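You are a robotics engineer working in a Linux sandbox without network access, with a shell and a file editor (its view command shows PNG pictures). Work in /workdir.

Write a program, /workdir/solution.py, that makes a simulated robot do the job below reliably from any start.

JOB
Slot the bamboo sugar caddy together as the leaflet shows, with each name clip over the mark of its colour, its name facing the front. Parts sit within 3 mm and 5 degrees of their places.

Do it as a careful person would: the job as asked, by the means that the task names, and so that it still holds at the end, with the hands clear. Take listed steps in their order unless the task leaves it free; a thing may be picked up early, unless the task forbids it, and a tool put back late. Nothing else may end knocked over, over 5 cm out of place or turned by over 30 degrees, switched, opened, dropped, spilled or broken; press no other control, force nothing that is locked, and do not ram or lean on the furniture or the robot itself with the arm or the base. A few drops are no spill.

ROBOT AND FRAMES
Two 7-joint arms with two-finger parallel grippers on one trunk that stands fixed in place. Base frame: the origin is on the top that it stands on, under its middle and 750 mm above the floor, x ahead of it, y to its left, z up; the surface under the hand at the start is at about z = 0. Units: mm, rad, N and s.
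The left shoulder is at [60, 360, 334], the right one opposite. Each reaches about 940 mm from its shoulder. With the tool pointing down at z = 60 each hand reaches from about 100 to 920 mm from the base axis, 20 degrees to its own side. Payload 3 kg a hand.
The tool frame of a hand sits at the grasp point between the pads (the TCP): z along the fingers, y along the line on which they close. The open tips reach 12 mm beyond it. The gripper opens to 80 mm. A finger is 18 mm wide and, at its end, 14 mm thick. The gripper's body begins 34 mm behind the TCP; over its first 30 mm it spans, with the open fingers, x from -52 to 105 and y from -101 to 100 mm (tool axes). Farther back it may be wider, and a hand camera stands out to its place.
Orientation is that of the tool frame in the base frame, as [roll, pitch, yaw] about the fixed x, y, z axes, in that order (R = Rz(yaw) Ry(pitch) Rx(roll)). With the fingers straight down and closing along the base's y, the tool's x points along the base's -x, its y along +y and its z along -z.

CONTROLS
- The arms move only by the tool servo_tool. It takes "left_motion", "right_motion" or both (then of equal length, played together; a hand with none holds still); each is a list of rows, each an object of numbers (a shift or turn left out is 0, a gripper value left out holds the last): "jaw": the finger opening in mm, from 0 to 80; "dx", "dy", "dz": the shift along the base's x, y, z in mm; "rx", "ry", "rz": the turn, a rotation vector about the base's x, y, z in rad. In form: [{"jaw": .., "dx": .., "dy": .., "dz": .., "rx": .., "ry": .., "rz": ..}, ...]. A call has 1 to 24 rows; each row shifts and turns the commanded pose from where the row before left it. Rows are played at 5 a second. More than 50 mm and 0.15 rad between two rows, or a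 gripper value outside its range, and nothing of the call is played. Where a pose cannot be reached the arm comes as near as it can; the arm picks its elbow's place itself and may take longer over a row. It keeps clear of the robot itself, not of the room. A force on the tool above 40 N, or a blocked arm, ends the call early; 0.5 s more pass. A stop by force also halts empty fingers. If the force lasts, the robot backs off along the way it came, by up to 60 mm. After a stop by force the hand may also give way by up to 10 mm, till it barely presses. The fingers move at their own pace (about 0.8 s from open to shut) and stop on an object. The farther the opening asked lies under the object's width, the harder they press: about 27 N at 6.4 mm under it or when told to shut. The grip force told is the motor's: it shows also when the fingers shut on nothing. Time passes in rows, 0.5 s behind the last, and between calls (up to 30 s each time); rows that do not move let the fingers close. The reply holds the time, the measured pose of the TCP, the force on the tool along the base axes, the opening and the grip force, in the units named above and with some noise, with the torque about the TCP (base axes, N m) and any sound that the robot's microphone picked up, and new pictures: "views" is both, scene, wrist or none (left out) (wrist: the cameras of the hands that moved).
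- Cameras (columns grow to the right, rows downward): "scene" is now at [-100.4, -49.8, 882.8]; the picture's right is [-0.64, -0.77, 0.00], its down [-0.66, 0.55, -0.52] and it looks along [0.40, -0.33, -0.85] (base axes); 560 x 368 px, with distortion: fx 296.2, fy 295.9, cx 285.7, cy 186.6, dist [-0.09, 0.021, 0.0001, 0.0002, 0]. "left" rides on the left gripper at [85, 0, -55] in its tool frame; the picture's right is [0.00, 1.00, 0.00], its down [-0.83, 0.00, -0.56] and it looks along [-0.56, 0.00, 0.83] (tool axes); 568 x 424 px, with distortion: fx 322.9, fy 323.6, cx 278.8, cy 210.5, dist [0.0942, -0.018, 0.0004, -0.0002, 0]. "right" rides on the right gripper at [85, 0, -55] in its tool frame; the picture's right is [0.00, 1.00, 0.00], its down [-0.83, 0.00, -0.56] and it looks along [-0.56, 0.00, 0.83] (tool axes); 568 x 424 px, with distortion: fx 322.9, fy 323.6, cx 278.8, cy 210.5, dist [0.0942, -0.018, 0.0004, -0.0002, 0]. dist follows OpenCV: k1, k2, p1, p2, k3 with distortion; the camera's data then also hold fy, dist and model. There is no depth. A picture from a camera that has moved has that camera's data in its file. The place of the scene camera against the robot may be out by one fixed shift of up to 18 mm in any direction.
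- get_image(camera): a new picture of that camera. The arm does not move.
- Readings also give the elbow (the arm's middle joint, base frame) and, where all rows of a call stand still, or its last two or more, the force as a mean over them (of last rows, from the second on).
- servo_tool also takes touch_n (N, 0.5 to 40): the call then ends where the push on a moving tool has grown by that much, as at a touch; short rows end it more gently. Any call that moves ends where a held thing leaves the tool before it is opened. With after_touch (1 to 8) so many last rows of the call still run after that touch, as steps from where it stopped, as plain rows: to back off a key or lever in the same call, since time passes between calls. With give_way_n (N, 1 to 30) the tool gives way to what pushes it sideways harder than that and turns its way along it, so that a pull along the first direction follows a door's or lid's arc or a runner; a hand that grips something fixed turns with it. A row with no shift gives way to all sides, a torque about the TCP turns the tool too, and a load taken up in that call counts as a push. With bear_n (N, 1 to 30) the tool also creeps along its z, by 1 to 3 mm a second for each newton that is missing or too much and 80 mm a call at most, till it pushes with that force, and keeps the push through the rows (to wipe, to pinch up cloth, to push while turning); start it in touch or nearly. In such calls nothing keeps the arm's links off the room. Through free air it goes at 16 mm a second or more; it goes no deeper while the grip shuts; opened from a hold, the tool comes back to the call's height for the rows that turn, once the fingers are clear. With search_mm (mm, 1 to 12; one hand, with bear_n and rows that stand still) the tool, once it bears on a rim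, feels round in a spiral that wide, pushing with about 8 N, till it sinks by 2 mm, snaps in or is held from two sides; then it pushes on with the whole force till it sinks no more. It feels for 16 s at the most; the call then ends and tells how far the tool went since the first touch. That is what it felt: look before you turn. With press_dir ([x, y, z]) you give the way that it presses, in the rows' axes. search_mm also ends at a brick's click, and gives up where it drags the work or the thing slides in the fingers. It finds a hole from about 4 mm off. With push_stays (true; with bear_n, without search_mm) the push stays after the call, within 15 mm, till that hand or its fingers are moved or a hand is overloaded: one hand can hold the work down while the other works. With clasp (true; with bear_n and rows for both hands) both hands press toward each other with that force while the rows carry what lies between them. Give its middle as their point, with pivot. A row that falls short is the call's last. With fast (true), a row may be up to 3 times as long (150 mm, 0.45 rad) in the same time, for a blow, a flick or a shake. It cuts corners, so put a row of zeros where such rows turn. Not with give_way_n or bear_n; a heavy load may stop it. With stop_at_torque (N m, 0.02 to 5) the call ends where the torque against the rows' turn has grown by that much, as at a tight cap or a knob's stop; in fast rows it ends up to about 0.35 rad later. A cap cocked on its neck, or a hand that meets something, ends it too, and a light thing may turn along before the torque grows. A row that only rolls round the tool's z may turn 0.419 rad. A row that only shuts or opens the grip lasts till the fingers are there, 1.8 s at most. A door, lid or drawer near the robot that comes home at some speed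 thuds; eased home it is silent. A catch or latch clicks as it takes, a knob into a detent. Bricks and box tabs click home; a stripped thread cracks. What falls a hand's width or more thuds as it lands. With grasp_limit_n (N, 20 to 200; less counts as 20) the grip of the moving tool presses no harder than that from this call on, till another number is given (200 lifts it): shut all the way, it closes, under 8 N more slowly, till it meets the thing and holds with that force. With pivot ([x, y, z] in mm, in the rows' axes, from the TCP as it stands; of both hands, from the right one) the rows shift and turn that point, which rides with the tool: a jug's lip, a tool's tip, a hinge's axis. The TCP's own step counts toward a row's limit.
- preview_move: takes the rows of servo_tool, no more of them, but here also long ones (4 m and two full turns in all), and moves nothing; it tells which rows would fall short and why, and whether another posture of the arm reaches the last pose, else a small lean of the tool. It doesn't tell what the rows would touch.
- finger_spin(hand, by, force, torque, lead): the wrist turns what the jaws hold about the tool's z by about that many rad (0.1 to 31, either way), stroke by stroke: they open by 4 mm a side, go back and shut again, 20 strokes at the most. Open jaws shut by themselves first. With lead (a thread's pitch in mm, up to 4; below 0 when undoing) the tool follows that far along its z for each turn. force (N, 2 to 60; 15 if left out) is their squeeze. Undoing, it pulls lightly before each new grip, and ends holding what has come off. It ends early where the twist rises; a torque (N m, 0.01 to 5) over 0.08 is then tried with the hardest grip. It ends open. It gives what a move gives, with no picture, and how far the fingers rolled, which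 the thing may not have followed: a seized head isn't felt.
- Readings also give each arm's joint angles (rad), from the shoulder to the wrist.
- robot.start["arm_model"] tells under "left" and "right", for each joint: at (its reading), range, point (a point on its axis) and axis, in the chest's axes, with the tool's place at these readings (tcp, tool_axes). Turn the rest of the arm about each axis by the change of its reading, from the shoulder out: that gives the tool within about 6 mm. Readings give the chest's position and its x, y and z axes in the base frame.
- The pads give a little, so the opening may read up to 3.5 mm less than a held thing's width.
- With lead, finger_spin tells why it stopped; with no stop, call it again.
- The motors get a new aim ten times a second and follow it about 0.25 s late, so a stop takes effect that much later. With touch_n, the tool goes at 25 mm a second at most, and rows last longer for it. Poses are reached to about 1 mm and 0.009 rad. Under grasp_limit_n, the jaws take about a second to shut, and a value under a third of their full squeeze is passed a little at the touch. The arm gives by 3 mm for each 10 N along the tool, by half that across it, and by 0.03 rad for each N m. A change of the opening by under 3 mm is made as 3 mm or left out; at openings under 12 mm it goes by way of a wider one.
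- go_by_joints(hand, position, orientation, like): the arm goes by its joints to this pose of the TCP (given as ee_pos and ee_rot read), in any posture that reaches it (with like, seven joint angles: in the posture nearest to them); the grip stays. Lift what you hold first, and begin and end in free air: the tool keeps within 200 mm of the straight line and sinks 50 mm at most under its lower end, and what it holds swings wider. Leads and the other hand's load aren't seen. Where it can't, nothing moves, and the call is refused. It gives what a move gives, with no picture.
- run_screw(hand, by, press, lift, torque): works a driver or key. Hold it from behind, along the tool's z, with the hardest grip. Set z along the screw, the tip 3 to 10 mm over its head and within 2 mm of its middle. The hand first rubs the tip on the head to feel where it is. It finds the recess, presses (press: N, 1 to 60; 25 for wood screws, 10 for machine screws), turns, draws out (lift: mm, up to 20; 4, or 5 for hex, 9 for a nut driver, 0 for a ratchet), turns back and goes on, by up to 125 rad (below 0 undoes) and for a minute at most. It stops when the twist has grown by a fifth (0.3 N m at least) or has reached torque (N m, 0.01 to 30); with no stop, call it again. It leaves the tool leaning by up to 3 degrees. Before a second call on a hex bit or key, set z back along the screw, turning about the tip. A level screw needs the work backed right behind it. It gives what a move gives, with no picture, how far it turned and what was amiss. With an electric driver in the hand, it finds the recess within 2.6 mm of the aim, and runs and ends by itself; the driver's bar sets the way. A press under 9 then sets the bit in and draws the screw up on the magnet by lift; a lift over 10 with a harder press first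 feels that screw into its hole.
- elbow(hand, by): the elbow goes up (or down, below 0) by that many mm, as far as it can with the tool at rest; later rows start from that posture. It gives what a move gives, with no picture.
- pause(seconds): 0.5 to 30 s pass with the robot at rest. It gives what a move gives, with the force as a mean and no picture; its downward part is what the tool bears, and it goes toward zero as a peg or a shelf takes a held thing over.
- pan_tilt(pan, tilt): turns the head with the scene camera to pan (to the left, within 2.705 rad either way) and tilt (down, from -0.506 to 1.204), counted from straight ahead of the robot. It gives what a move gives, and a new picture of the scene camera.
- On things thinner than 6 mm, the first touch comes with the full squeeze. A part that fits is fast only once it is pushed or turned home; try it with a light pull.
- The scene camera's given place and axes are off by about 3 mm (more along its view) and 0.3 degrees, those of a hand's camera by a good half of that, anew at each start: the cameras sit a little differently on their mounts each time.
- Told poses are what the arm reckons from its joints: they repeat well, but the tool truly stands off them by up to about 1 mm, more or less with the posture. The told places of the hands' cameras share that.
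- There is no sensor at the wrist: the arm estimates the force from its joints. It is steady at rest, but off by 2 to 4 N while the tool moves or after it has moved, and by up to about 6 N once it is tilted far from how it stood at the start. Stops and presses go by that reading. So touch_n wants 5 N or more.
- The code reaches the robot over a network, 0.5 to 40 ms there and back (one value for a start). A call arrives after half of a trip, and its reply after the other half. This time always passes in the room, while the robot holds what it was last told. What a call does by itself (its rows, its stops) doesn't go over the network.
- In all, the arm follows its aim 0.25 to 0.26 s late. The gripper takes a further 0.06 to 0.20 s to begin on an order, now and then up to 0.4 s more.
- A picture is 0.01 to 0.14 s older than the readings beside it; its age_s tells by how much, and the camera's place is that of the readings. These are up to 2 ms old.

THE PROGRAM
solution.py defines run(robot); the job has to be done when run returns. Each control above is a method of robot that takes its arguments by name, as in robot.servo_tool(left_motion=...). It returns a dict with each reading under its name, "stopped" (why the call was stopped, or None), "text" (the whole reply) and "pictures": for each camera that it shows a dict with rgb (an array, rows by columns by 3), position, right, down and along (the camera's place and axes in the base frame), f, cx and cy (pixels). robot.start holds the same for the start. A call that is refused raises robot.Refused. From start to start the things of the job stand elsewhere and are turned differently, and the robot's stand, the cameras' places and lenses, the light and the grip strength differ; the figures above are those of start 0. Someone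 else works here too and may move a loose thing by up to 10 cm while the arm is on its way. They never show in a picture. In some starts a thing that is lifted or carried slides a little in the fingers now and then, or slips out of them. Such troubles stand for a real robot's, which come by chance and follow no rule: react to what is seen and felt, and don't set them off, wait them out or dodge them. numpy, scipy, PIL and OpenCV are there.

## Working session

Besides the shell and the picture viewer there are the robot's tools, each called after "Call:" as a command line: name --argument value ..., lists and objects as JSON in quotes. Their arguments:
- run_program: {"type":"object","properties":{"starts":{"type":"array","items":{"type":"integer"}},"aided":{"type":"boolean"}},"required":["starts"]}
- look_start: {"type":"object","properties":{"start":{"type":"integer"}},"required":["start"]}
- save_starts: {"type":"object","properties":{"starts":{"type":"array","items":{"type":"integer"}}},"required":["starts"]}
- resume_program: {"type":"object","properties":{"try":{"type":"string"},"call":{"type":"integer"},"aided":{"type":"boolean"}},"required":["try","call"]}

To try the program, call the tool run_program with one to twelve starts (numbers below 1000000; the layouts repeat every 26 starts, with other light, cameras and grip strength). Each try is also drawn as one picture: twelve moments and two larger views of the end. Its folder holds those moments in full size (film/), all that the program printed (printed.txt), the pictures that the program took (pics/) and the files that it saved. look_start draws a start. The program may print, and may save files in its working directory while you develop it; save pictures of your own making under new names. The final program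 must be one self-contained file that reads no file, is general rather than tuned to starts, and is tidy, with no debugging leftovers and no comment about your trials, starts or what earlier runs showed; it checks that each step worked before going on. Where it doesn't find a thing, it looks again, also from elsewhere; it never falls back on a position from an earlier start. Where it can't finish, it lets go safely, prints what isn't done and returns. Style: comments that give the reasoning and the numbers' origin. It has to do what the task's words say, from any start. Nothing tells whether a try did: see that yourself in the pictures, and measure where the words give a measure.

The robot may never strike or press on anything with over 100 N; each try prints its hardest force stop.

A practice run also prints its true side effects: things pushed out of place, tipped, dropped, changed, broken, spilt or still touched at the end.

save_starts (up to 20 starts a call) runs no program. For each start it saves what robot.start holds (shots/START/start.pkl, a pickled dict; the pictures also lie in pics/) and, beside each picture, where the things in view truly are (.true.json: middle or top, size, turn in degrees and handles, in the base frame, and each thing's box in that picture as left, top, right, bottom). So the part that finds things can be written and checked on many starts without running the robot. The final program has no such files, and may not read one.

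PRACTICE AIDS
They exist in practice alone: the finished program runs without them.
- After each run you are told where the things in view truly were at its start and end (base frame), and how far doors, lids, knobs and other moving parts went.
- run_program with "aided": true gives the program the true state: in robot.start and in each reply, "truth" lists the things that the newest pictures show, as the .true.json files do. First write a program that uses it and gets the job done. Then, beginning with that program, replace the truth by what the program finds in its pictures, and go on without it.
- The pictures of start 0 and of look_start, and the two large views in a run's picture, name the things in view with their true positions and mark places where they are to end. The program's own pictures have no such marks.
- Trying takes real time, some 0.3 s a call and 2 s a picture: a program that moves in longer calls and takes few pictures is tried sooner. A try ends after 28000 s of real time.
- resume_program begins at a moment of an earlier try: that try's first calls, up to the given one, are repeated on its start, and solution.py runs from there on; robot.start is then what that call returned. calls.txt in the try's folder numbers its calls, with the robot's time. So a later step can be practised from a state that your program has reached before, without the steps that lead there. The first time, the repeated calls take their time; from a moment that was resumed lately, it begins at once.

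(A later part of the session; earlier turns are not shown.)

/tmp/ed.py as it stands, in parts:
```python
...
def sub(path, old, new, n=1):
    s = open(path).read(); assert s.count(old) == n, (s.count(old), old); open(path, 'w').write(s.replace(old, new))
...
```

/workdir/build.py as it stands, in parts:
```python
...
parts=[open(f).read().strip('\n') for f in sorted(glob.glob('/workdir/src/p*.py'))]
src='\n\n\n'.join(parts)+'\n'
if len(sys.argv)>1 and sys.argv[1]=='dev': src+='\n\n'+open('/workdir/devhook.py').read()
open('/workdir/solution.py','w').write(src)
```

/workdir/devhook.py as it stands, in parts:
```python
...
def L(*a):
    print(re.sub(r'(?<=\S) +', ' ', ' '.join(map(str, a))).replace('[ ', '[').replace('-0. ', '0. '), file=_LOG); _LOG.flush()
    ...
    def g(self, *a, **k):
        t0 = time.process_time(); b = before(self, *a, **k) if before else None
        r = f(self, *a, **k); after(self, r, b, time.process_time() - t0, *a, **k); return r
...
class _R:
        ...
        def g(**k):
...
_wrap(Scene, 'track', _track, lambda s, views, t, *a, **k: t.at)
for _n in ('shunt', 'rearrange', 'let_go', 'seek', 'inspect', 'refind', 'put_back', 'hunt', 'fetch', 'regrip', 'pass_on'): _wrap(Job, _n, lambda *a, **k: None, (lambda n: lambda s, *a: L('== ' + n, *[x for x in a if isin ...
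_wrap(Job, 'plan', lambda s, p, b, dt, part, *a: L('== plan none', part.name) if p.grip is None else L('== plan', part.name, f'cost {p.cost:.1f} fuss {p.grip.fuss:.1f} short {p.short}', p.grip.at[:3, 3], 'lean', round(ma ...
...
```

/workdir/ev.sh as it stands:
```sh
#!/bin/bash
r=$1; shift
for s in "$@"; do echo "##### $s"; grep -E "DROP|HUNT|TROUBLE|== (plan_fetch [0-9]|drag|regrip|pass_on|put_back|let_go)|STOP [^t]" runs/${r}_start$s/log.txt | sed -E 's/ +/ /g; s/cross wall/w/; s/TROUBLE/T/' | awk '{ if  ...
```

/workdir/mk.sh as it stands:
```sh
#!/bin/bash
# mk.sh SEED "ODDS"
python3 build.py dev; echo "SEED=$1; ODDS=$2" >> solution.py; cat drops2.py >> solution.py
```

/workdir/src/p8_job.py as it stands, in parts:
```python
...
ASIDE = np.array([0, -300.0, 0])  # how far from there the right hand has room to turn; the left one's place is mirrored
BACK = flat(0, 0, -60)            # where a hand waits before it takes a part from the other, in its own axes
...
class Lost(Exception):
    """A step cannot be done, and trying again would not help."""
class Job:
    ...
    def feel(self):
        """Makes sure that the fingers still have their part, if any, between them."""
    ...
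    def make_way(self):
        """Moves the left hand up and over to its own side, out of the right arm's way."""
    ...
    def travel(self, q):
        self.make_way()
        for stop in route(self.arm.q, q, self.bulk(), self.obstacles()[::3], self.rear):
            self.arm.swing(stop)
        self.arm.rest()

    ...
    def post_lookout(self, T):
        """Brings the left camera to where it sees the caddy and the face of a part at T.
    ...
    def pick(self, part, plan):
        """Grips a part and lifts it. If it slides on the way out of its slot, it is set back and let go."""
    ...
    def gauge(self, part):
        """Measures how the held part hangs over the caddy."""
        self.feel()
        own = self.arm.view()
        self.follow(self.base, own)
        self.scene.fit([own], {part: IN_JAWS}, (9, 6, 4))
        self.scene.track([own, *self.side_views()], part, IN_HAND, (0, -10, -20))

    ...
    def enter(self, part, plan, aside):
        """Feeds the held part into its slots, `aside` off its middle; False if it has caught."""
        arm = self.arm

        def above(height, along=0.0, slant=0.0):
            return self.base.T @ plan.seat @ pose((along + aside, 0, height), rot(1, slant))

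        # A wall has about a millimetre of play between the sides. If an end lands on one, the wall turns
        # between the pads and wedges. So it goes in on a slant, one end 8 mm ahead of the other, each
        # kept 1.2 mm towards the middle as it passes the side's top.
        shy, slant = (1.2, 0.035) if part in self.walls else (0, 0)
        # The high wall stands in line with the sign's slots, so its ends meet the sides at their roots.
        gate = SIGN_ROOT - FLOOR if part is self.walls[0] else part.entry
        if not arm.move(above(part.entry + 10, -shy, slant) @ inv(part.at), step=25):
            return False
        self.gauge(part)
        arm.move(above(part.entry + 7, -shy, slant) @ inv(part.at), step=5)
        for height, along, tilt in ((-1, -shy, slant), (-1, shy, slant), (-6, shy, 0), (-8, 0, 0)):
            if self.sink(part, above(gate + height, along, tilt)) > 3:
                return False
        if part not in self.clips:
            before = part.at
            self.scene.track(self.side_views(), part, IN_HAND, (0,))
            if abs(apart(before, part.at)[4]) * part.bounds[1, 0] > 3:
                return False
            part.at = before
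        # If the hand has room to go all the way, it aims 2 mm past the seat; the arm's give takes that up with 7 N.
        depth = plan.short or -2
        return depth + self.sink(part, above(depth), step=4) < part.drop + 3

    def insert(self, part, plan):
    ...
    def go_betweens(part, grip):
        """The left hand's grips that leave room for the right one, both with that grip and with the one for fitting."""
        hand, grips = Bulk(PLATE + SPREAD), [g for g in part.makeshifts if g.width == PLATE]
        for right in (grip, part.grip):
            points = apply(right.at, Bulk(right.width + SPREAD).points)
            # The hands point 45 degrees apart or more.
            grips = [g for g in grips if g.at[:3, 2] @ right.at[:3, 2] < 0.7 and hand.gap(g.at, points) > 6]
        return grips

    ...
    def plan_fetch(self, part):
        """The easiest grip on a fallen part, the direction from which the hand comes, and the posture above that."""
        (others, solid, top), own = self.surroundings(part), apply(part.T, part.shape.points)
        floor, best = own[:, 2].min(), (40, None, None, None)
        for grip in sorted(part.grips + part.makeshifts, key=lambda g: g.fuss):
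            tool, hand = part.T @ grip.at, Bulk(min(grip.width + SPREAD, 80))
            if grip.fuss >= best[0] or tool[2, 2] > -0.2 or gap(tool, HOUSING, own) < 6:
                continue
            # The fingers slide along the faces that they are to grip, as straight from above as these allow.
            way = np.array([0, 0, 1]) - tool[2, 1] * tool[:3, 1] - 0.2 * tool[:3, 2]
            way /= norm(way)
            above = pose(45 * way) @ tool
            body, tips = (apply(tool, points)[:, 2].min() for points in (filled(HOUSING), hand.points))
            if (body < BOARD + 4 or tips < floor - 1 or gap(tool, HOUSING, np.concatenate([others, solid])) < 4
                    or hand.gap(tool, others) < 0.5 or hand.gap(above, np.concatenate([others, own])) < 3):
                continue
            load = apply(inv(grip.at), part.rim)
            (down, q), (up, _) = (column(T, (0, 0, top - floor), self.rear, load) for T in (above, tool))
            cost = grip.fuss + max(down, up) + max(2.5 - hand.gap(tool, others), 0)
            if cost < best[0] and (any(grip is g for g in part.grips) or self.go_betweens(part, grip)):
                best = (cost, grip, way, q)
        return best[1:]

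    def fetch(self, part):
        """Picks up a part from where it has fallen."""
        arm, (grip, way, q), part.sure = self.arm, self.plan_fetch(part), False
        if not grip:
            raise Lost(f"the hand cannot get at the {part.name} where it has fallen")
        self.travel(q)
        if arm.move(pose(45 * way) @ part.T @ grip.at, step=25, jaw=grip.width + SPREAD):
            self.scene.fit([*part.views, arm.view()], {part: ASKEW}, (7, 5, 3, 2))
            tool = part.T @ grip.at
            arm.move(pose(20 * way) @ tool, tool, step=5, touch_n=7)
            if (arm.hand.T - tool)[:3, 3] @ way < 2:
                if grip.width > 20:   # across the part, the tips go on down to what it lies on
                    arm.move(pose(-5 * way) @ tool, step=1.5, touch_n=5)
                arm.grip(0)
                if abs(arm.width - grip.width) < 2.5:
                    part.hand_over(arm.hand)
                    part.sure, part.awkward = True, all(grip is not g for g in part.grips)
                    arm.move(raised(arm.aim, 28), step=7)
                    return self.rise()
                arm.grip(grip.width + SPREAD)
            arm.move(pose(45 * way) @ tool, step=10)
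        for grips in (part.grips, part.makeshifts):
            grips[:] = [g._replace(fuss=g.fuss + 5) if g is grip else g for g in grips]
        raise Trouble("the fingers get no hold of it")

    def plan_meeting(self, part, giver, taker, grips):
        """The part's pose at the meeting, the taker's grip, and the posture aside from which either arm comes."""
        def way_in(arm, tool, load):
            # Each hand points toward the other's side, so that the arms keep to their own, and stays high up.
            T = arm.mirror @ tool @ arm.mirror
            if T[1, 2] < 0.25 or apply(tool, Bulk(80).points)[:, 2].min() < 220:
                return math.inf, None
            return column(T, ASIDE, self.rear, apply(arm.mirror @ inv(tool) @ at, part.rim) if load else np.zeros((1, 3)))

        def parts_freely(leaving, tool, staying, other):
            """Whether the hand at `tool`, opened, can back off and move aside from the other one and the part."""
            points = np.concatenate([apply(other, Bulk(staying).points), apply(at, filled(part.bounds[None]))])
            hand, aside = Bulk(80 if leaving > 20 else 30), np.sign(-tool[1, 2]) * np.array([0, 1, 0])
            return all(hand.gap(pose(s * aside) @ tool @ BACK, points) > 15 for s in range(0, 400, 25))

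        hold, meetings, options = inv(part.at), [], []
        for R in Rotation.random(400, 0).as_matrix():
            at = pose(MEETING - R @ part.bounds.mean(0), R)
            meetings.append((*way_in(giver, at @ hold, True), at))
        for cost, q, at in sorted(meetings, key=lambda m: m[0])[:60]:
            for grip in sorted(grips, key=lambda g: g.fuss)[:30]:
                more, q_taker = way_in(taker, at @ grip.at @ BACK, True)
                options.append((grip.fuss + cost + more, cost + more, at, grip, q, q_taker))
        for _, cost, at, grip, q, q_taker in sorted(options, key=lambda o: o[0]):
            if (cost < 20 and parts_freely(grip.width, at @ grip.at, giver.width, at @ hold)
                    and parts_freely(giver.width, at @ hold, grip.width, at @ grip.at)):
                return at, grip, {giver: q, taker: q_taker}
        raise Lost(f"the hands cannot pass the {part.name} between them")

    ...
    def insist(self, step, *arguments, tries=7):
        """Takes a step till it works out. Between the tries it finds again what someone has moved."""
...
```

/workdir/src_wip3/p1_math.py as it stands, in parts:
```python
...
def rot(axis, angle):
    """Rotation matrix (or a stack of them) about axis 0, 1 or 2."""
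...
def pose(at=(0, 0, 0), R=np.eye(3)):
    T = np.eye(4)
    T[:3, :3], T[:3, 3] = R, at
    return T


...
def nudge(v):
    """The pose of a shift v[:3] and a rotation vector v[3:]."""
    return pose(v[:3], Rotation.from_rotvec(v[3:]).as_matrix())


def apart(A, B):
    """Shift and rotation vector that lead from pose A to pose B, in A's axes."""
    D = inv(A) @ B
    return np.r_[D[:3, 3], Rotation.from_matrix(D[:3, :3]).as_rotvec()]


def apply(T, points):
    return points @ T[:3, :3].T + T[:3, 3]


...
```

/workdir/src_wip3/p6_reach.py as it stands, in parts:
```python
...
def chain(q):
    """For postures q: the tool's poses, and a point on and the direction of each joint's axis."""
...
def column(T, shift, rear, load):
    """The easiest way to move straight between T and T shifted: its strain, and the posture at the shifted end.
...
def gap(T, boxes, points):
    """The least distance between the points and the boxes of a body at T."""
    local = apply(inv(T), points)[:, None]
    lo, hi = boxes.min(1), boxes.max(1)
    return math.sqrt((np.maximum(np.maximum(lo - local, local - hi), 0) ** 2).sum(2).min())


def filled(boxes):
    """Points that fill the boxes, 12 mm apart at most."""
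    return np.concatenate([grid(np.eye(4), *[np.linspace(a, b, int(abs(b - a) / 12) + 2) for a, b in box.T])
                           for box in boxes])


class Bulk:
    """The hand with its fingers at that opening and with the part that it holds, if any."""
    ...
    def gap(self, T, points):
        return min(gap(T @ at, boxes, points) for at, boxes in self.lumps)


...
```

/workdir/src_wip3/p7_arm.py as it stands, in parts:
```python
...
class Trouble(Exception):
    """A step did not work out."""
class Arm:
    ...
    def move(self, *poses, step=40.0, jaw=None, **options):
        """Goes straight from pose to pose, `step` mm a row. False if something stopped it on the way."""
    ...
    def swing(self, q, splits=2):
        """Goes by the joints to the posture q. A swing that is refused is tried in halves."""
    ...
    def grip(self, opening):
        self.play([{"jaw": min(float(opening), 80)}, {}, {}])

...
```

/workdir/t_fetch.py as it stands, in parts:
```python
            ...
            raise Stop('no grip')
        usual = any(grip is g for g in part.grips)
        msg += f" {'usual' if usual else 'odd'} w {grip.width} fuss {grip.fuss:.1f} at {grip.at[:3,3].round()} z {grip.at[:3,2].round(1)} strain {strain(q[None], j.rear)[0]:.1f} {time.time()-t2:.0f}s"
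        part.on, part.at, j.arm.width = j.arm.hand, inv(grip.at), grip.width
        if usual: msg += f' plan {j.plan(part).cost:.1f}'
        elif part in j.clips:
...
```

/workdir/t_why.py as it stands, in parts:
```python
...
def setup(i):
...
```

```bash
cd /workdir && python3 - <<'E'
import sys; sys.path.insert(0,'/tmp')
from ed import *
J='/workdir/src/p8_job.py'
sub(J,'''        if not arm.move(above(part.entry + 10, -shy, slant) @ inv(part.at), step=25):
            return False
''','''        if not arm.move(above(part.entry + 10, -shy, slant) @ inv(part.at), step=25):
            raise Trouble("it was stopped above the caddy")
''')
E
python3 build.py dev; cat t_drops.py | head -40; timeout 560 python3 t_fetch.py 2>&1 | cut -c1-200
```

```text
from replay import *
import re,ast
def cases(run='026'):
    out=[]
    for f in sorted(glob.glob(f'runs/{run}_start*/log.txt')):
        for l in open(f):
            m=re.match(r'DROP (\d+) (\[.*?\]) (\[.*?\]) (.*?) f (\S+) (.*)',l)
            if m: out.append(dict(run=f.split('/')[1],key=int(m[1]),ns=eval(m[2]),at=eval(m[3]),name=m[4],f=float(m[5]),truth=eval(m[6])))
    return out
if __name__=='__main__':
    ims=[]
    for i,c in enumerate(cases()):
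        print(i,c['run'][4:],c['name'],c['f'],c['ns'],c['at'],list(c['truth'].values()))
        j=newjob(); v=restore(j,c['run'],c['ns'][0]); 
        p=np.array(c['truth']['centre'] or [*c['at'],30.]); u=v.project(p)
        im=np.clip(v.rgb*220/np.percentile(v.rgb,98),0,255).astype(np.uint8)
        im=cv2.getRectSubPix(im,(280,200),tuple(map(float,u))).copy(); cv2.circle(im,(140,100),3,(255,0,0),-1); cv2.putText(im,f"{i} {c['name'][:6]}",(3,14),0,0.5,(0,255,0),1)
        ims.append(im)
    show(ims,6)
0 high cross wall tilt 34 z [26.0, 111.0]: odd w 5.0 fuss 15.3 at [-107.    0.   92.] z [ 0.6 -0.  -0.8] strain 2.8 17s
     109 left at [27.  0. 22.] z [ 0. -0.  1.] strains [0.2, 0.7] back strains [0.2, 0.7] 17s
1 middle cross wall tilt 90 z [26.0, 31.0]: -> no grip
2 low cross wall tilt 0 z [74.0, 124.0]: usual w 5.0 fuss 0.0 at [ 0.  0. 42.] z [ 0.  0. -1.] strain 0.0 1s plan 1.4
3 header sign tilt 0 z [26.0, 80.0]: usual w 5.0 fuss 0.0 at [ 0.  0. 44.] z [ 0.  0. -1.] strain 0.0 1s plan 40.0
4 high cross wall tilt 103 z [30.0, 119.0]: odd w 50.0 fuss 21.0 at [ 2. 15. 75.] z [-0.7 -0.7 -0. ] strain 1.3 2s
     88 left at [-27.   0.   8.] z [ 0.3 -0.   0.9] strains [0.2, 0.7] back strains [0.8, 1.1] 13s
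5 middle cross wall tilt 97 z [25.0, 82.0]: odd w 75 fuss 14.1 at [-30.  12.  38.] z [ 0.3 -0.9 -0. ] strain 0.0 4s
     87 left at [27.  0.  8.] z [ 0. -0.  1.] strains [0.2, 0.3] back strains [0.7, 1.1] 13s
7 high cross wall tilt 19 z [24.0, 120.0]: odd w 5.0 fuss 15.3 at [-107.    0.   92.] z [ 0.9 -0.  -0.5] strain 0.0 7s
     108 left at [27.  0. 22.] z [ 0. -0.  1.] strains [0.3, 0.7] back strains [0.7, 1.1] 19s
8 middle cross wall tilt 0 z [13.0, 88.0]: usual w 5.0 fuss 0.0 at [ 0.  0. 67.] z [ 0.  0. -1.] strain 0.0 1s plan 8.8
9 low cross wall tilt 90 z [26.0, 31.0]: -> no grip
10 fin 1 tilt 0 z [8.0, 119.0]: odd w 5.0 fuss 13.0 at [87.  0. 44.] z [ 0.  0. -1.] strain 0.0 2s -> the hands cannot pass the fin 1 between them
11 fin 2 tilt 90 z [24.0, 29.0]: -> no grip
12 fin 3 tilt 90 z [26.0, 31.0]: odd w 75 fuss 12.0 at [ 0. 12. 38.] z [ 0. -1. -0.] strain 0.0 1s
     70 left at [44.  0. -3.] z [-0.6  0.   0.8] strains [0.5, 0.1] back strains [0.5, 0.3] 15s
13 high cross wall tilt 59 z [26.0, 82.0]: -> no grip
14 middle cross wall tilt 0 z [26.0, 101.0]: usual w 5.0 fuss 0.0 at [ 0.  0. 67.] z [ 0.  0. -1.] strain 0.0 1s plan 15.5
15 low cross wall tilt 0 z [13.0, 63.0]: usual w 5.0 fuss 0.0 at [ 0.  0. 42.] z [ 0.  0. -1.] strain 0.0 1s plan 1.2
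16 fin 1 tilt 39 z [22.0, 113.0]: -> no grip
17 fin 3 tilt 22 z [26.0, 131.0]: -> no grip
19 name clip tilt 90 z [8.0, 20.0]: -> no grip
21 name clip tilt 90 z [8.0, 20.0]: -> no grip
22 high cross wall tilt 96 z [88.0, 165.0]: odd w 50.0 fuss 21.0 at [  2. -15.  75.] z [-0.7  0.7 -0. ] strain 0.1 2s
     88 left at [-27.   0.   8.] z [-0.  0.  1.] strains [0.2, 0.4] back strains [0.7, 2.0] 12s
23 middle cross wall tilt 90 z [26.0, 85.0]: odd w 75 fuss 15.5 at [-88.  12.  38.] z [ 0.2 -1.  -0. ] strain 0.0 3s
     63 left at [27.  0. 23.] z [-0.  0.  1.] strains [0.6, 0.3] back strains [1.1, 1.3] 12s
24 low cross wall tilt 90 z [26.0, 31.0]: -> no grip
27 name clip tilt 90 z [8.0, 20.0]: -> no grip
29 name clip tilt 180 z [8.0, 37.0]: usual w 40.0 fuss 15.2 at [ 0. -2. 13.] z [-0.   0.2 -1. ] strain 0.0 1s plan 0.4
30 high cross wall tilt 0 z [26.0, 126.0]: usual w 5.0 fuss 1.4 at [ 0.  0. 92.] z [ 0.4 -0.  -0.9] strain 0.7 3s plan 15.0
31 low cross wall tilt 0 z [26.0, 76.0]: usual w 5.0 fuss 0.0 at [ 0.  0. 42.] z [ 0.  0. -1.] strain 0.0 1s plan 1.4
32 header sign tilt 90 z [26.0, 31.0]: -> no grip
```

```bash
cd /workdir && timeout 560 python3 t_why.py 1 9 24 32 11 13 16 17 2>&1 | cut -c1-220
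```

```text
1 middle cross wall {'centre': [335.0, -219.0, 29.0], 'tilt': 90, 'yaw': 85.0, 'foot_top_z': [26.0, 31.0]} floor 25.8 holder-rel [-50.91 -41.55  20.72  72.29  65.05  64.75] base-rel [-21.12 248.54  20.56]
   w 75 fuss 12.3 [29. 12. 38.] toolz [-0.01  0.   -1.  ] [62.1  3.5  3.2 -0.5  3.2] [2.6, 7.4] 105
   w 75 fuss 12.3 [29. 12. 38.] toolz [-0.01  0.   -1.  ] [62.1  3.5  3.2 -0.5  3.2] [2.6, 33.6] 80
   w 75 fuss 12.3 [-29.  12.  38.] toolz [-0.01  0.   -1.  ] [62.   3.5  3.1 -0.5  4.6] [6.4, 9.1] 105
   w 75 fuss 15.0 [87. 12. 38.] toolz [-0.01  0.   -1.  ] [62.1  3.6  3.3 -0.5  3.3] [0.1, 0.1] 76
   w 75 fuss 15.0 [87. 12. 38.] toolz [-0.01  0.   -1.  ] [62.1  3.6  3.3 -0.5  3.3] [3.0, 15.1] 76
9 low cross wall {'centre': [502.0, -196.0, 29.0], 'tilt': 90, 'yaw': 89.0, 'foot_top_z': [26.0, 31.0]} floor 25.0 holder-rel [115.12 -29.11  19.55 -69.75 -68.83  68.74] base-rel [144.98 261.03  19.47]
   w 50 fuss 12.3 [ 29. -12.  25.] toolz [ 0. -0. -1.] [61.4  3.5  2.3 -0.5  2.4] [0.0, 0.0] 97
   w 50 fuss 12.3 [ 29. -12.  25.] toolz [ 0. -0. -1.] [61.4  3.5  2.3 -0.5  2.4] [2.0, 1.1] 69
   w 50 fuss 12.3 [-29. -12.  25.] toolz [ 0. -0. -1.] [61.5  3.6  2.4 -0.5  2.4] [0.0, 0.0] 72
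   w 50 fuss 12.3 [-29. -12.  25.] toolz [ 0. -0. -1.] [61.5  3.6  2.4 -0.5  2.4] [0.1, 0.1] 97
   w 50 fuss 15.0 [ 87. -12.  25.] toolz [ 0. -0. -1.] [61.3  3.5  2.3 -0.5  2.3] [0.0, 0.0] 62
24 low cross wall {'centre': [451.0, -286.0, 29.0], 'tilt': 90, 'yaw': 94.0, 'foot_top_z': [26.0, 31.0]} floor 25.3 holder-rel [114.24 -93.52  18.84  72.09 -66.47 -65.72] base-rel [143.05 192.85  20.83]
   w 50 fuss 12.3 [-29.  12.  25.] toolz [ 0.01  0.   -1.  ] [61.1  3.6  0.8 -0.5  0.9] [0.0, 0.0] 72
   w 50 fuss 12.3 [-29.  12.  25.] toolz [ 0.01  0.   -1.  ] [61.1  3.6  0.8 -0.5  0.9] [0.0, 0.0] 97
   w 50 fuss 15.0 [-87.  12.  25.] toolz [ 0.01  0.   -1.  ] [61.2  3.8  1.1 -0.5  1.1] [0.2, 0.2] 65
   w 50 fuss 15.0 [-87.  12.  25.] toolz [ 0.01  0.   -1.  ] [61.2  3.8  1.1 -0.5  1.1] [0.0, 0.0] 65
   w 50 fuss 16.3 [-104.   12.   25.] toolz [ 0.01  0.   -1.  ] [61.3  3.8  1.2 -0.5  1.2] [1.8, 1.5] 70
32 header sign {'centre': [357.0, -208.0, 29.0], 'tilt': 90, 'yaw': 82.0, 'foot_top_z': [26.0, 31.0]} floor 23.7 holder-rel [ 34.63 -38.37  18.18 -72.45 -61.26  63.25] base-rel [ 65.4  252.07  18.32]
   w 54 fuss 16.0 [-100.  -12.   27.] toolz [-0.03 -0.   -1.  ] [59.3  4.1 -4.  -0.5  0.7] [6.4, 8.4] 60
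   w 54 fuss 16.0 [-100.  -12.   27.] toolz [-0.03 -0.   -1.  ] [59.3  4.1 -4.  -0.5  0.7] [9.2, 12.1] 64
   w 54 fuss 16.4 [-101.  -12.   27.] toolz [-0.    0.17 -0.99] [55.7  2.9 -4.  -0.5  1.1] [81.9, 17.3] 63
   w 54 fuss 16.4 [-101.  -12.   27.] toolz [-0.    0.17 -0.99] [55.7  2.9 -4.  -0.5  1.1] [10.1, 15.2] 63
   w 54 fuss 20.0 [102. -13.  27.] toolz [-0.09 -0.5  -0.86] [40.2  1.  -4.  -0.5  0. ] [0.1, 0.1] 81
11 fin 2 {'centre': [371.0, -549.0, 27.0], 'tilt': 90, 'yaw': 160.0, 'foot_top_z': [24.0, 29.0]} floor 21.3 holder-rel [  8.82 235.53  16.8   86.81 -13.36 -13.6 ] base-rel [ 18.96 -34.59  16.46]
   w 75 fuss 12.0 [ 0. 12. 38.] toolz [-0.01 -0.04 -1.  ] [55.6  3.4 -4.  -0.5 -3. ] [0.2, 0.2] 70
   w 75 fuss 12.0 [ 0. 12. 38.] toolz [-0.01 -0.04 -1.  ] [55.6  3.4 -4.  -0.5 -3. ] [0.2, 0.2] 68
   w 75 fuss 12.4 [ 1. 12. 38.] toolz [-0.17  0.02 -0.98] [51.9  2.1 -4.  -0.5 -3. ] [0.0, 0.0] 71
   w 75 fuss 12.4 [-1. 12. 38.] toolz [ 0.15 -0.1  -0.98] [51.7  2.1 -4.  -0.5 -3. ] [8.3, 6.1] 71
   w 75 fuss 12.4 [-1. 12. 38.] toolz [ 0.15 -0.1  -0.98] [51.7  2.1 -4.  -0.5 -3. ] [13.0, 6.9] 44
13 high cross wall {'centre': [289.0, -203.0, 54.0], 'tilt': 59, 'yaw': 90.0, 'foot_top_z': [26.0, 82.0]} floor 27.4 holder-rel [-119.66  -12.7    21.36  -47.42   47.4   -80.59] base-rel [-88.82 277.23  20.91]
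   w 50.0 fuss 21.0 [ -2. -15.  75.] toolz [ 0.35 -0.71 -0.62] [23.9  9.5  2.8 -0.2 30.3] [0.4, 0.5] 73
   w 50.0 fuss 21.0 [  2. -15.  75.] toolz [ 0.34  0.71 -0.62] [23.9  9.5 -4.  -0.5  6.3] [28.1, 13.6] 88
   w 5.0 fuss 21.4 [-87.   0.  97.] toolz [-0.87 -0.   -0.49] [ -7.8 -22.2  -4.   -0.5  -3. ] [0.1, 0.1] 127
   w 5.0 fuss 21.4 [-87.   0.  97.] toolz [-0.87 -0.   -0.49] [ -7.8 -22.2  -4.   -0.5  -3. ] [0.1, 0.1] 130
   w 5.0 fuss 15.5 [-72.   0.  97.] toolz [-0.87 -0.   -0.49] [ -7.8 -22.2  -4.   -0.5  -3. ] [0.1, 0.1] 130
16 fin 1 {'centre': [357.0, -739.0, 67.0], 'tilt': 39, 'yaw': -179.0, 'foot_top_z': [22.0, 113.0]} floor 22.3 holder-rel [-0.36 60.   24.5  39.41  0.26 -0.85] base-rel [   9.39 -210.76   24.88]
   w 5.0 fuss 13.9 [-87.   0.  92.] toolz [ 0.85  0.34 -0.39] [22.8 13.5  8.8 -0.5  2.2] [0.7, 0.8] 68
   w 5.0 fuss 13.9 [-87.   0.  92.] toolz [ 0.85  0.34 -0.39] [22.8 13.5  8.8 -0.5  2.2] [0.7, 0.8] 65
   w 5.0 fuss 13.4 [-87.   0.  76.] toolz [ 0.85  0.34 -0.39] [10.6  1.3  7.7 -0.5 -3. ] [0.7, 0.8] 67
   w 5.0 fuss 13.4 [-87.   0.  76.] toolz [ 0.85  0.34 -0.39] [10.6  1.3  7.7 -0.5 -3. ] [0.7, 0.8] 63
   w 5.0 fuss 0.0 [ 0.  0. 67.] toolz [-0.02  0.63 -0.77] [34.  24.7 -4.  -0.5  4.8] [0.0, 0.1] 97
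17 fin 3 {'centre': [361.0, -801.0, 78.0], 'tilt': 22, 'yaw': -176.0, 'foot_top_z': [26.0, 131.0]} floor 25.8 holder-rel [  2.52 -47.08  29.11 -22.2   -0.51   1.74] base-rel [  11.86 -317.88   29.09]
   w 5.0 fuss 0.0 [ 0.  0. 67.] toolz [ 0.03 -0.38 -0.93] [80.  55.   8.7 -0.5 19. ] [0.4, 0.4] 102
   w 5.0 fuss 0.0 [ 0.  0. 67.] toolz [ 0.03 -0.38 -0.93] [80.  55.  12.4 -0.5 19. ] [2.4, 1.9] 100
   w 5.0 fuss 0.2 [ 0.  0. 67.] toolz [-0.11 -0.38 -0.92] [77.2 54.  17.8 -0.5 18.1] [0.5, 0.5] 104
   w 5.0 fuss 0.2 [ 0.  0. 67.] toolz [ 0.17 -0.36 -0.92] [77.1 53.9  3.  -0.5 17.8] [2.9, 3.4] 102
   w 5.0 fuss 0.2 [ 0.  0. 67.] toolz [-0.11 -0.38 -0.92] [77.2 54.  17.8 -0.5 18.1] [2.2, 1.8] 97
```

```bash
cd /workdir && python3 - <<'E'
import sys; sys.path.insert(0,'/tmp')
from ed import *
J='/workdir/src/p8_job.py'
sub(J,'''    def fetch(self, part):
''','''    def make_room(self, part):
        """Takes away the plate that stands nearest to a fallen one, if that is what keeps the hand from it.

        A fin goes to its seat, for the fins' order is free. Any other goes to the farthest free slot of its holder.
        """
        def room(thing, T):
            return gap(T, thing.shape.bounds[None], apply(part.T, part.shape.points))

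        mates = [p for p in self.parts if p.holder is part.holder]
        other = min((p for p in mates if p.on is p.holder), key=lambda p: room(p, p.T), default=None)
        # The hand reaches 104 mm to either side.
        if other and other not in self.clips and room(other, other.T) < 104 and room(self.base, self.base.T) > 0:
            if other in self.fins:
                return self.insist(self.fit_in, other)
            gone = max((p for p in mates if p.on is not p.holder), key=lambda p: room(other, p.holder.T @ p.home))
            plan = self.plan(other, gone.home)
            if plan.grip and room(other, other.holder.T @ gone.home) > room(other, other.T) + 15:
                self.pick(other, plan)
                other.home, gone.home = gone.home, other.home
                return self.insist(self.put_back, other)
        raise Lost(f"the hand cannot get at the {part.name} where it has fallen")

    def fetch(self, part):
''')
sub(J,'''        if not grip:
            raise Lost(f"the hand cannot get at the {part.name} where it has fallen")
        self.travel(q)
''','''        if not grip:
            self.make_room(part)
            raise Trouble("it lay where the hand had no room")
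        self.travel(q)
''')
sub(J,'''            # The hands point 45 degrees apart or more.
            grips = [g for g in grips if g.at[:3, 2] @ right.at[:3, 2] < 0.7 and hand.gap(g.at, points) > 6]
''','''            # The hands point 70 degrees apart or more, so that each arm can come from its own side.
            grips = [g for g in grips if g.at[:3, 2] @ right.at[:3, 2] < 0.35 and hand.gap(g.at, points) > 6]
''')
sub(J,'''            if cost < best[0] and (any(grip is g for g in part.grips) or self.go_betweens(part, grip)):
                best = (cost, grip, way, q)
''','''            usual = any(grip is g for g in part.grips)
            if cost < min(best[0], grip.fuss + 15) and (usual or self.go_betweens(part, grip)):
                best = (cost, grip, way, q)
''')
sub(J,'''        def way_in(arm, tool, load):
''','''        def way_in(arm, tool):
''')
sub(J,'''            return column(T, ASIDE, self.rear, apply(arm.mirror @ inv(tool) @ at, part.rim) if load else np.zeros((1, 3)))
''','''            return column(T, ASIDE, self.rear, apply(arm.mirror @ inv(tool) @ at, part.rim))
''')
sub(J,"way_in(giver, at @ hold, True)","way_in(giver, at @ hold)")
sub(J,"way_in(taker, at @ grip.at @ BACK, True)","way_in(taker, at @ grip.at @ BACK)")
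sub('/workdir/devhook.py',"'fetch', ","'fetch', 'make_room', ")
E
python3 build.py dev; timeout 560 python3 t_fetch.py 0 4 5 7 10 12 22 23 2>&1 | cut -c1-200; ./ev.sh 028 27 33 | cut -c1-150
```

```text
0 high cross wall tilt 34 z [26.0, 111.0]: odd w 5.0 fuss 15.3 at [-107.    0.   92.] z [ 0.6 -0.  -0.8] strain 2.8 16s
     85 left at [27.  0. 22.] z [ 0. -0.  1.] strains [0.2, 0.7] back strains [0.2, 0.7] 12s
4 high cross wall tilt 103 z [30.0, 119.0]: odd w 50.0 fuss 21.0 at [ 2. 15. 75.] z [-0.7 -0.7 -0. ] strain 1.3 2s
     79 left at [-27.   0.   8.] z [ 0.3 -0.   0.9] strains [0.2, 0.7] back strains [0.8, 1.1] 14s
5 middle cross wall tilt 97 z [25.0, 82.0]: odd w 75 fuss 14.1 at [-30.  12.  38.] z [ 0.3 -0.9 -0. ] strain 0.0 4s
     77 left at [27.  0.  8.] z [ 0. -0.  1.] strains [0.2, 0.3] back strains [0.7, 1.1] 9s
7 high cross wall tilt 19 z [24.0, 120.0]: odd w 5.0 fuss 15.3 at [-107.    0.   92.] z [ 0.9 -0.  -0.5] strain 0.0 8s
     92 left at [27.  0. 22.] z [ 0. -0.  1.] strains [0.3, 0.7] back strains [0.7, 1.1] 13s
10 fin 1 tilt 0 z [8.0, 119.0]: odd w 5.0 fuss 13.0 at [87.  0. 44.] z [ 0.  0. -1.] strain 0.0 2s -> the hands cannot pass the fin 1 between them
12 fin 3 tilt 90 z [26.0, 31.0]: odd w 75 fuss 12.0 at [ 0. 12. 38.] z [ 0. -1. -0.] strain 0.0 1s
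     64 left at [44.  0. -3.] z [-0.6  0.   0.8] strains [0.5, 0.1] back strains [0.5, 0.3] 15s
22 high cross wall tilt 96 z [88.0, 165.0]: odd w 50.0 fuss 21.0 at [  2. -15.  75.] z [-0.7  0.7 -0. ] strain 0.1 1s
     79 left at [-27.   0.   8.] z [-0.  0.  1.] strains [0.2, 0.4] back strains [0.7, 2.0] 8s
23 middle cross wall tilt 90 z [26.0, 85.0]: odd w 75 fuss 15.5 at [-88.  12.  38.] z [ 0.2 -1.  -0. ] strain 0.0 2s
     53 left at [27.  0. 23.] z [-0.  0.  1.] strains [0.6, 0.3] back strains [1.1, 1.3] 7s
##### 27
DROP fin 1 f 0.08 call 29
 T it has slipped from the fingers
 HUNT fin 1 0.28 [491.4 -340.4 91. ] tilt 87 T [10.7 -186.9 -268.5] tilt 109/69.4 12s
 HUNT fin 1 0.70 [334.5 -619.8 21.6] tilt 109 T [-0.2 -0.6 0.7] tilt 109/-5.8 14s
== drag
== let_go
DROP fin 2 f 0.89 call 83
 T it has slipped from the fingers
 HUNT fin 2 0.61 [333.8 -545.1 26.3] tilt 88 T [0.2 0.7 -0.1] tilt 90/0.6 13s
 HUNT fin 2 0.33 [521.6 -599.7 79.3] tilt 89 T [47.6 190. 21.3] tilt 109/58.8 15s
 HUNT fin 2 0.60 [333.9 -545. 26.2] tilt 88 T [0.1 0.8 0. ] tilt 90/0.5 13s
== drag
== plan_fetch 50 16 [83. 12.4 25. ] [-0.3 -0.9 0. ] 1s
 T it lay where the fingers had no room
 HUNT fin 2 0.62 [354.4 -536.7 26.6] tilt 89 T [-0.4 0.4 0.4] tilt 90/0.4 16s
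 HUNT fin 2 0.36 [520.7 -599.9 80.6] tilt 89 T [40.9 170.1 -63.4] tilt 90/58.9 16s
 HUNT fin 2 0.63 [354.6 -536.4 26.9] tilt 87 T [-0.4 0.1 0.8] tilt 90/0.5 13s
== drag
== plan_fetch 75 12 [0.5 12.1 37.5] [-0.2 -1. 0. ] 3s
 T it lay where the fingers had no room
 HUNT fin 2 0.68 [359.7 -521.4 26.6] tilt 90 T [0.2 0.4 -0.4] tilt 90/0.1 9s
== plan_fetch 50 16 [83. 12.4 25. ] [-0.3 -0.9 0. ] 1s
== regrip
== pass_on
== pass_on
== let_go
 HUNT fin 1 0.69 [334.9 -619.1 21.4] tilt 109 T [0.1 -0.6 -0.1] tilt 109/-5.9 18s
== drag
== let_go
##### 33
DROP fin 1 f 0.12 call 29
 T it has slipped from the fingers
DROP high w f 0.07 call 148
 T it has slipped from the fingers
 HUNT high w 0.43 [107.7 -587.2 44.6] tilt 25 T [-334.7 191.3 -76.8] tilt 56/0.0 25s
 HUNT high w 0.78 [282.2 -234.3 54.2] tilt 56 T [0.7 0.1 -0.3] tilt 56/0.8 18s
== drag
 T it lay where the fingers had no room
 HUNT high w 0.78 [281.9 -234.7 54.4] tilt 56 T [-0.2 0.2 -0.9] tilt 56/-0.9 15s
== drag
 STOP stopped in row 11 (right hand): the arm was blocked (arm near the robot's body); the commanded pose is n
 T it lay where the fingers had no room
 HUNT high w 0.78 [282.4 -234.4 54.3] tilt 56 T [-0.6 0. -0.6] tilt 56/-0.8 16s
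== drag
 STOP stopped in row 8 (right hand): the arm was blocked (arm near the robot's body); the commanded pose is no
 T it lay where the fingers had no room
 HUNT high w 0.78 [282.9 -234.2 54.4] tilt 56 T [-0.8 0.2 -1.1] tilt 56/-0.8 18s
== drag
 STOP stopped in row 6 (right hand): the arm was blocked (arm near the robot's body); the commanded pose is no
 T it lay where the fingers had no room
 HUNT high w 0.78 [283.3 -234.2 54.3] tilt 56 T [-0.8 0.4 -1.3] tilt 56/-1.0 19s
== drag
 STOP stopped in row 11 (right hand): the arm was blocked (arm near the robot's body); the commanded pose is n
 T it lay where the fingers had no room
 STOP stopped in row 1 (right hand): the arm was blocked (arm near the robot's body); the commanded pose is no
 T the hand was stopped on its way up
== let_go
 STOP stopped in row 1 (right hand): the arm was blocked (arm near the robot's body); the commanded pose is no
```

```bash
cd /workdir && cat > t_meet.py <<'E'
from t_why import *
j, part, c = setup(10)
grip, way, q = j.plan_fetch(part)
print('part.grip', part.grip.at.round(1))
part.on, part.at, j.arm.width = j.arm.hand, inv(grip.at), grip.width
gs = j.go_betweens(part, grip); print(len(gs))
at, g2, qs = j.plan_meeting(part, j.arm, j.lookout, gs); print('left', g2.at.round(1))
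part.on, part.at, j.lookout.width = j.lookout.hand, inv(g2.at), g2.width
try: j.plan_meeting(part, j.lookout, j.arm, [part.grip])
except Lost as e:
    f = e.__traceback__.tb_next.tb_next.tb_frame.f_locals
    for o in sorted(f['options'], key=lambda o: o[0])[:6]:
        print(o[:2])
    print([round(m[0],1) for m in sorted(f['meetings'], key=lambda m: m[0])[:70]])
    hand = Bulk(30)
    print(hand.gap(part.grip.at @ BACK, filled(part.bounds[None])), hand.gap(g2.at @ BACK, filled(part.bounds[None])))
E
python3 t_meet.py
```

```text
part.grip [[-1.   0.  -0.3  0. ]
 [ 0.   1.   0.   0. ]
 [ 0.3  0.  -1.  67. ]
 [ 0.   0.   0.   1. ]]
82Traceback (most recent call last):
  File "/workdir/t_meet.py", line 7, in <module>
    at, g2, qs = j.plan_meeting(part, j.arm, j.lookout, gs); print('left', g2.at.round(1))
                 ~~~~~~~~~~~~~~^^^^^^^^^^^^^^^^^^^^^^^^^^^^
  File "<string>", line 1675, in plan_meeting
replay.Lost: the hands cannot pass the fin 1 between them
```

```bash
cd /workdir && python3 - <<'E'
import sys; sys.path.insert(0,'/tmp')
from ed import *
J='/workdir/src/p8_job.py'
sub(J,"apply(at, filled(part.bounds[None]))])","apply(at, part.shape.points)])")
E
python3 build.py dev; timeout 560 python3 t_fetch.py 10 12 2>&1 | cut -c1-200
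cat > drops2.py <<'E'
# ---- development only: lets some parts fall in mid-carry; the program has to recover by itself
_rng = [None]; _done = set(); _insert = Job.insert
def _faulty(j, part, plan):
    if _rng[0] is None: _rng[0] = np.random.default_rng(int(abs(j.robot.start['right_ee_pos'][0] * 1000 + j.robot.start['left_ee_pos'][1] * 77)) + SEED)
    rng = _rng[0]
    if part not in _done and rng.random() < ODDS[j.parts.index(part)]:
        u = rng.random(); arm = j.arm; _done.add(part)
        if u < 0.4:
            j.travel(plan.place); j.post_lookout(j.base.T @ plan.seat); j.gauge(part)
            f = rng.uniform(0, 0.5); low = j.base.T @ plan.seat @ pose((0, 0, part.entry + 10), rot(1, 0.035 * (part in j.walls))) @ inv(part.at)
            T = arm.aim @ nudge(f * apart(arm.aim, low)); arm.move(T, step=25)
            L('DROP', part.name, f'over seat {f:.2f}', 'call', j.robot.n)
            arm.move(arm.aim @ nudge(np.r_[rng.normal(0, 3, 2), 0, rng.normal(0, 0.03, 3)]), step=25)
            arm.grip(arm.width + 4); arm.grip(0); j.feel()
        f = rng.uniform(0.05, 0.2) if u < 0.8 else rng.uniform(0.2, 1)
        a, b = arm.q, plan.place
        j.make_way()
        if f > 0.12: arm.swing(a + (b - a) * (f - 0.1))
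        T = chain(a + (b - a) * min(f + 0.1, 1))[0]
        T[2, 3] = max(T[2, 3], arm.aim[2, 3] - 5)
        L('DROP', part.name, f'f {f:.2f}', 'call', j.robot.n)
        arm.move(T, step=25, jaw=arm.width + 6); arm.grip(0); j.feel()
    _done.add(part)
    return _insert(j, part, plan)
Job.insert = _faulty
_marks = Job.read_marks
def _stop(j): raise Lost('test over')
if not any(ODDS[7:]): Job.read_marks = _stop
E
sed -i 's/drag|/make_room|/' ev.sh; ./mk.sh 11 "[.3,.3,.3,.4,.5,.6,.7,0,0,0,0]"
```

```text
10 fin 1 tilt 0 z [8.0, 119.0]: odd w 5.0 fuss 13.0 at [87.  0. 44.] z [ 0.  0. -1.] strain 0.0 2s
     82 left at [44.  0. 13.] z [-0.3  0.   0.9] strains [0.2, 0.5] back strains [0.6, 0.6] 18s
12 fin 3 tilt 90 z [26.0, 31.0]: odd w 75 fuss 12.0 at [ 0. 12. 38.] z [ 0. -1. -0.] strain 0.0 1s
     64 left at [44.  0. -3.] z [-0.6  0.   0.8] strains [0.5, 0.1] back strains [0.5, 0.3] 16s
```

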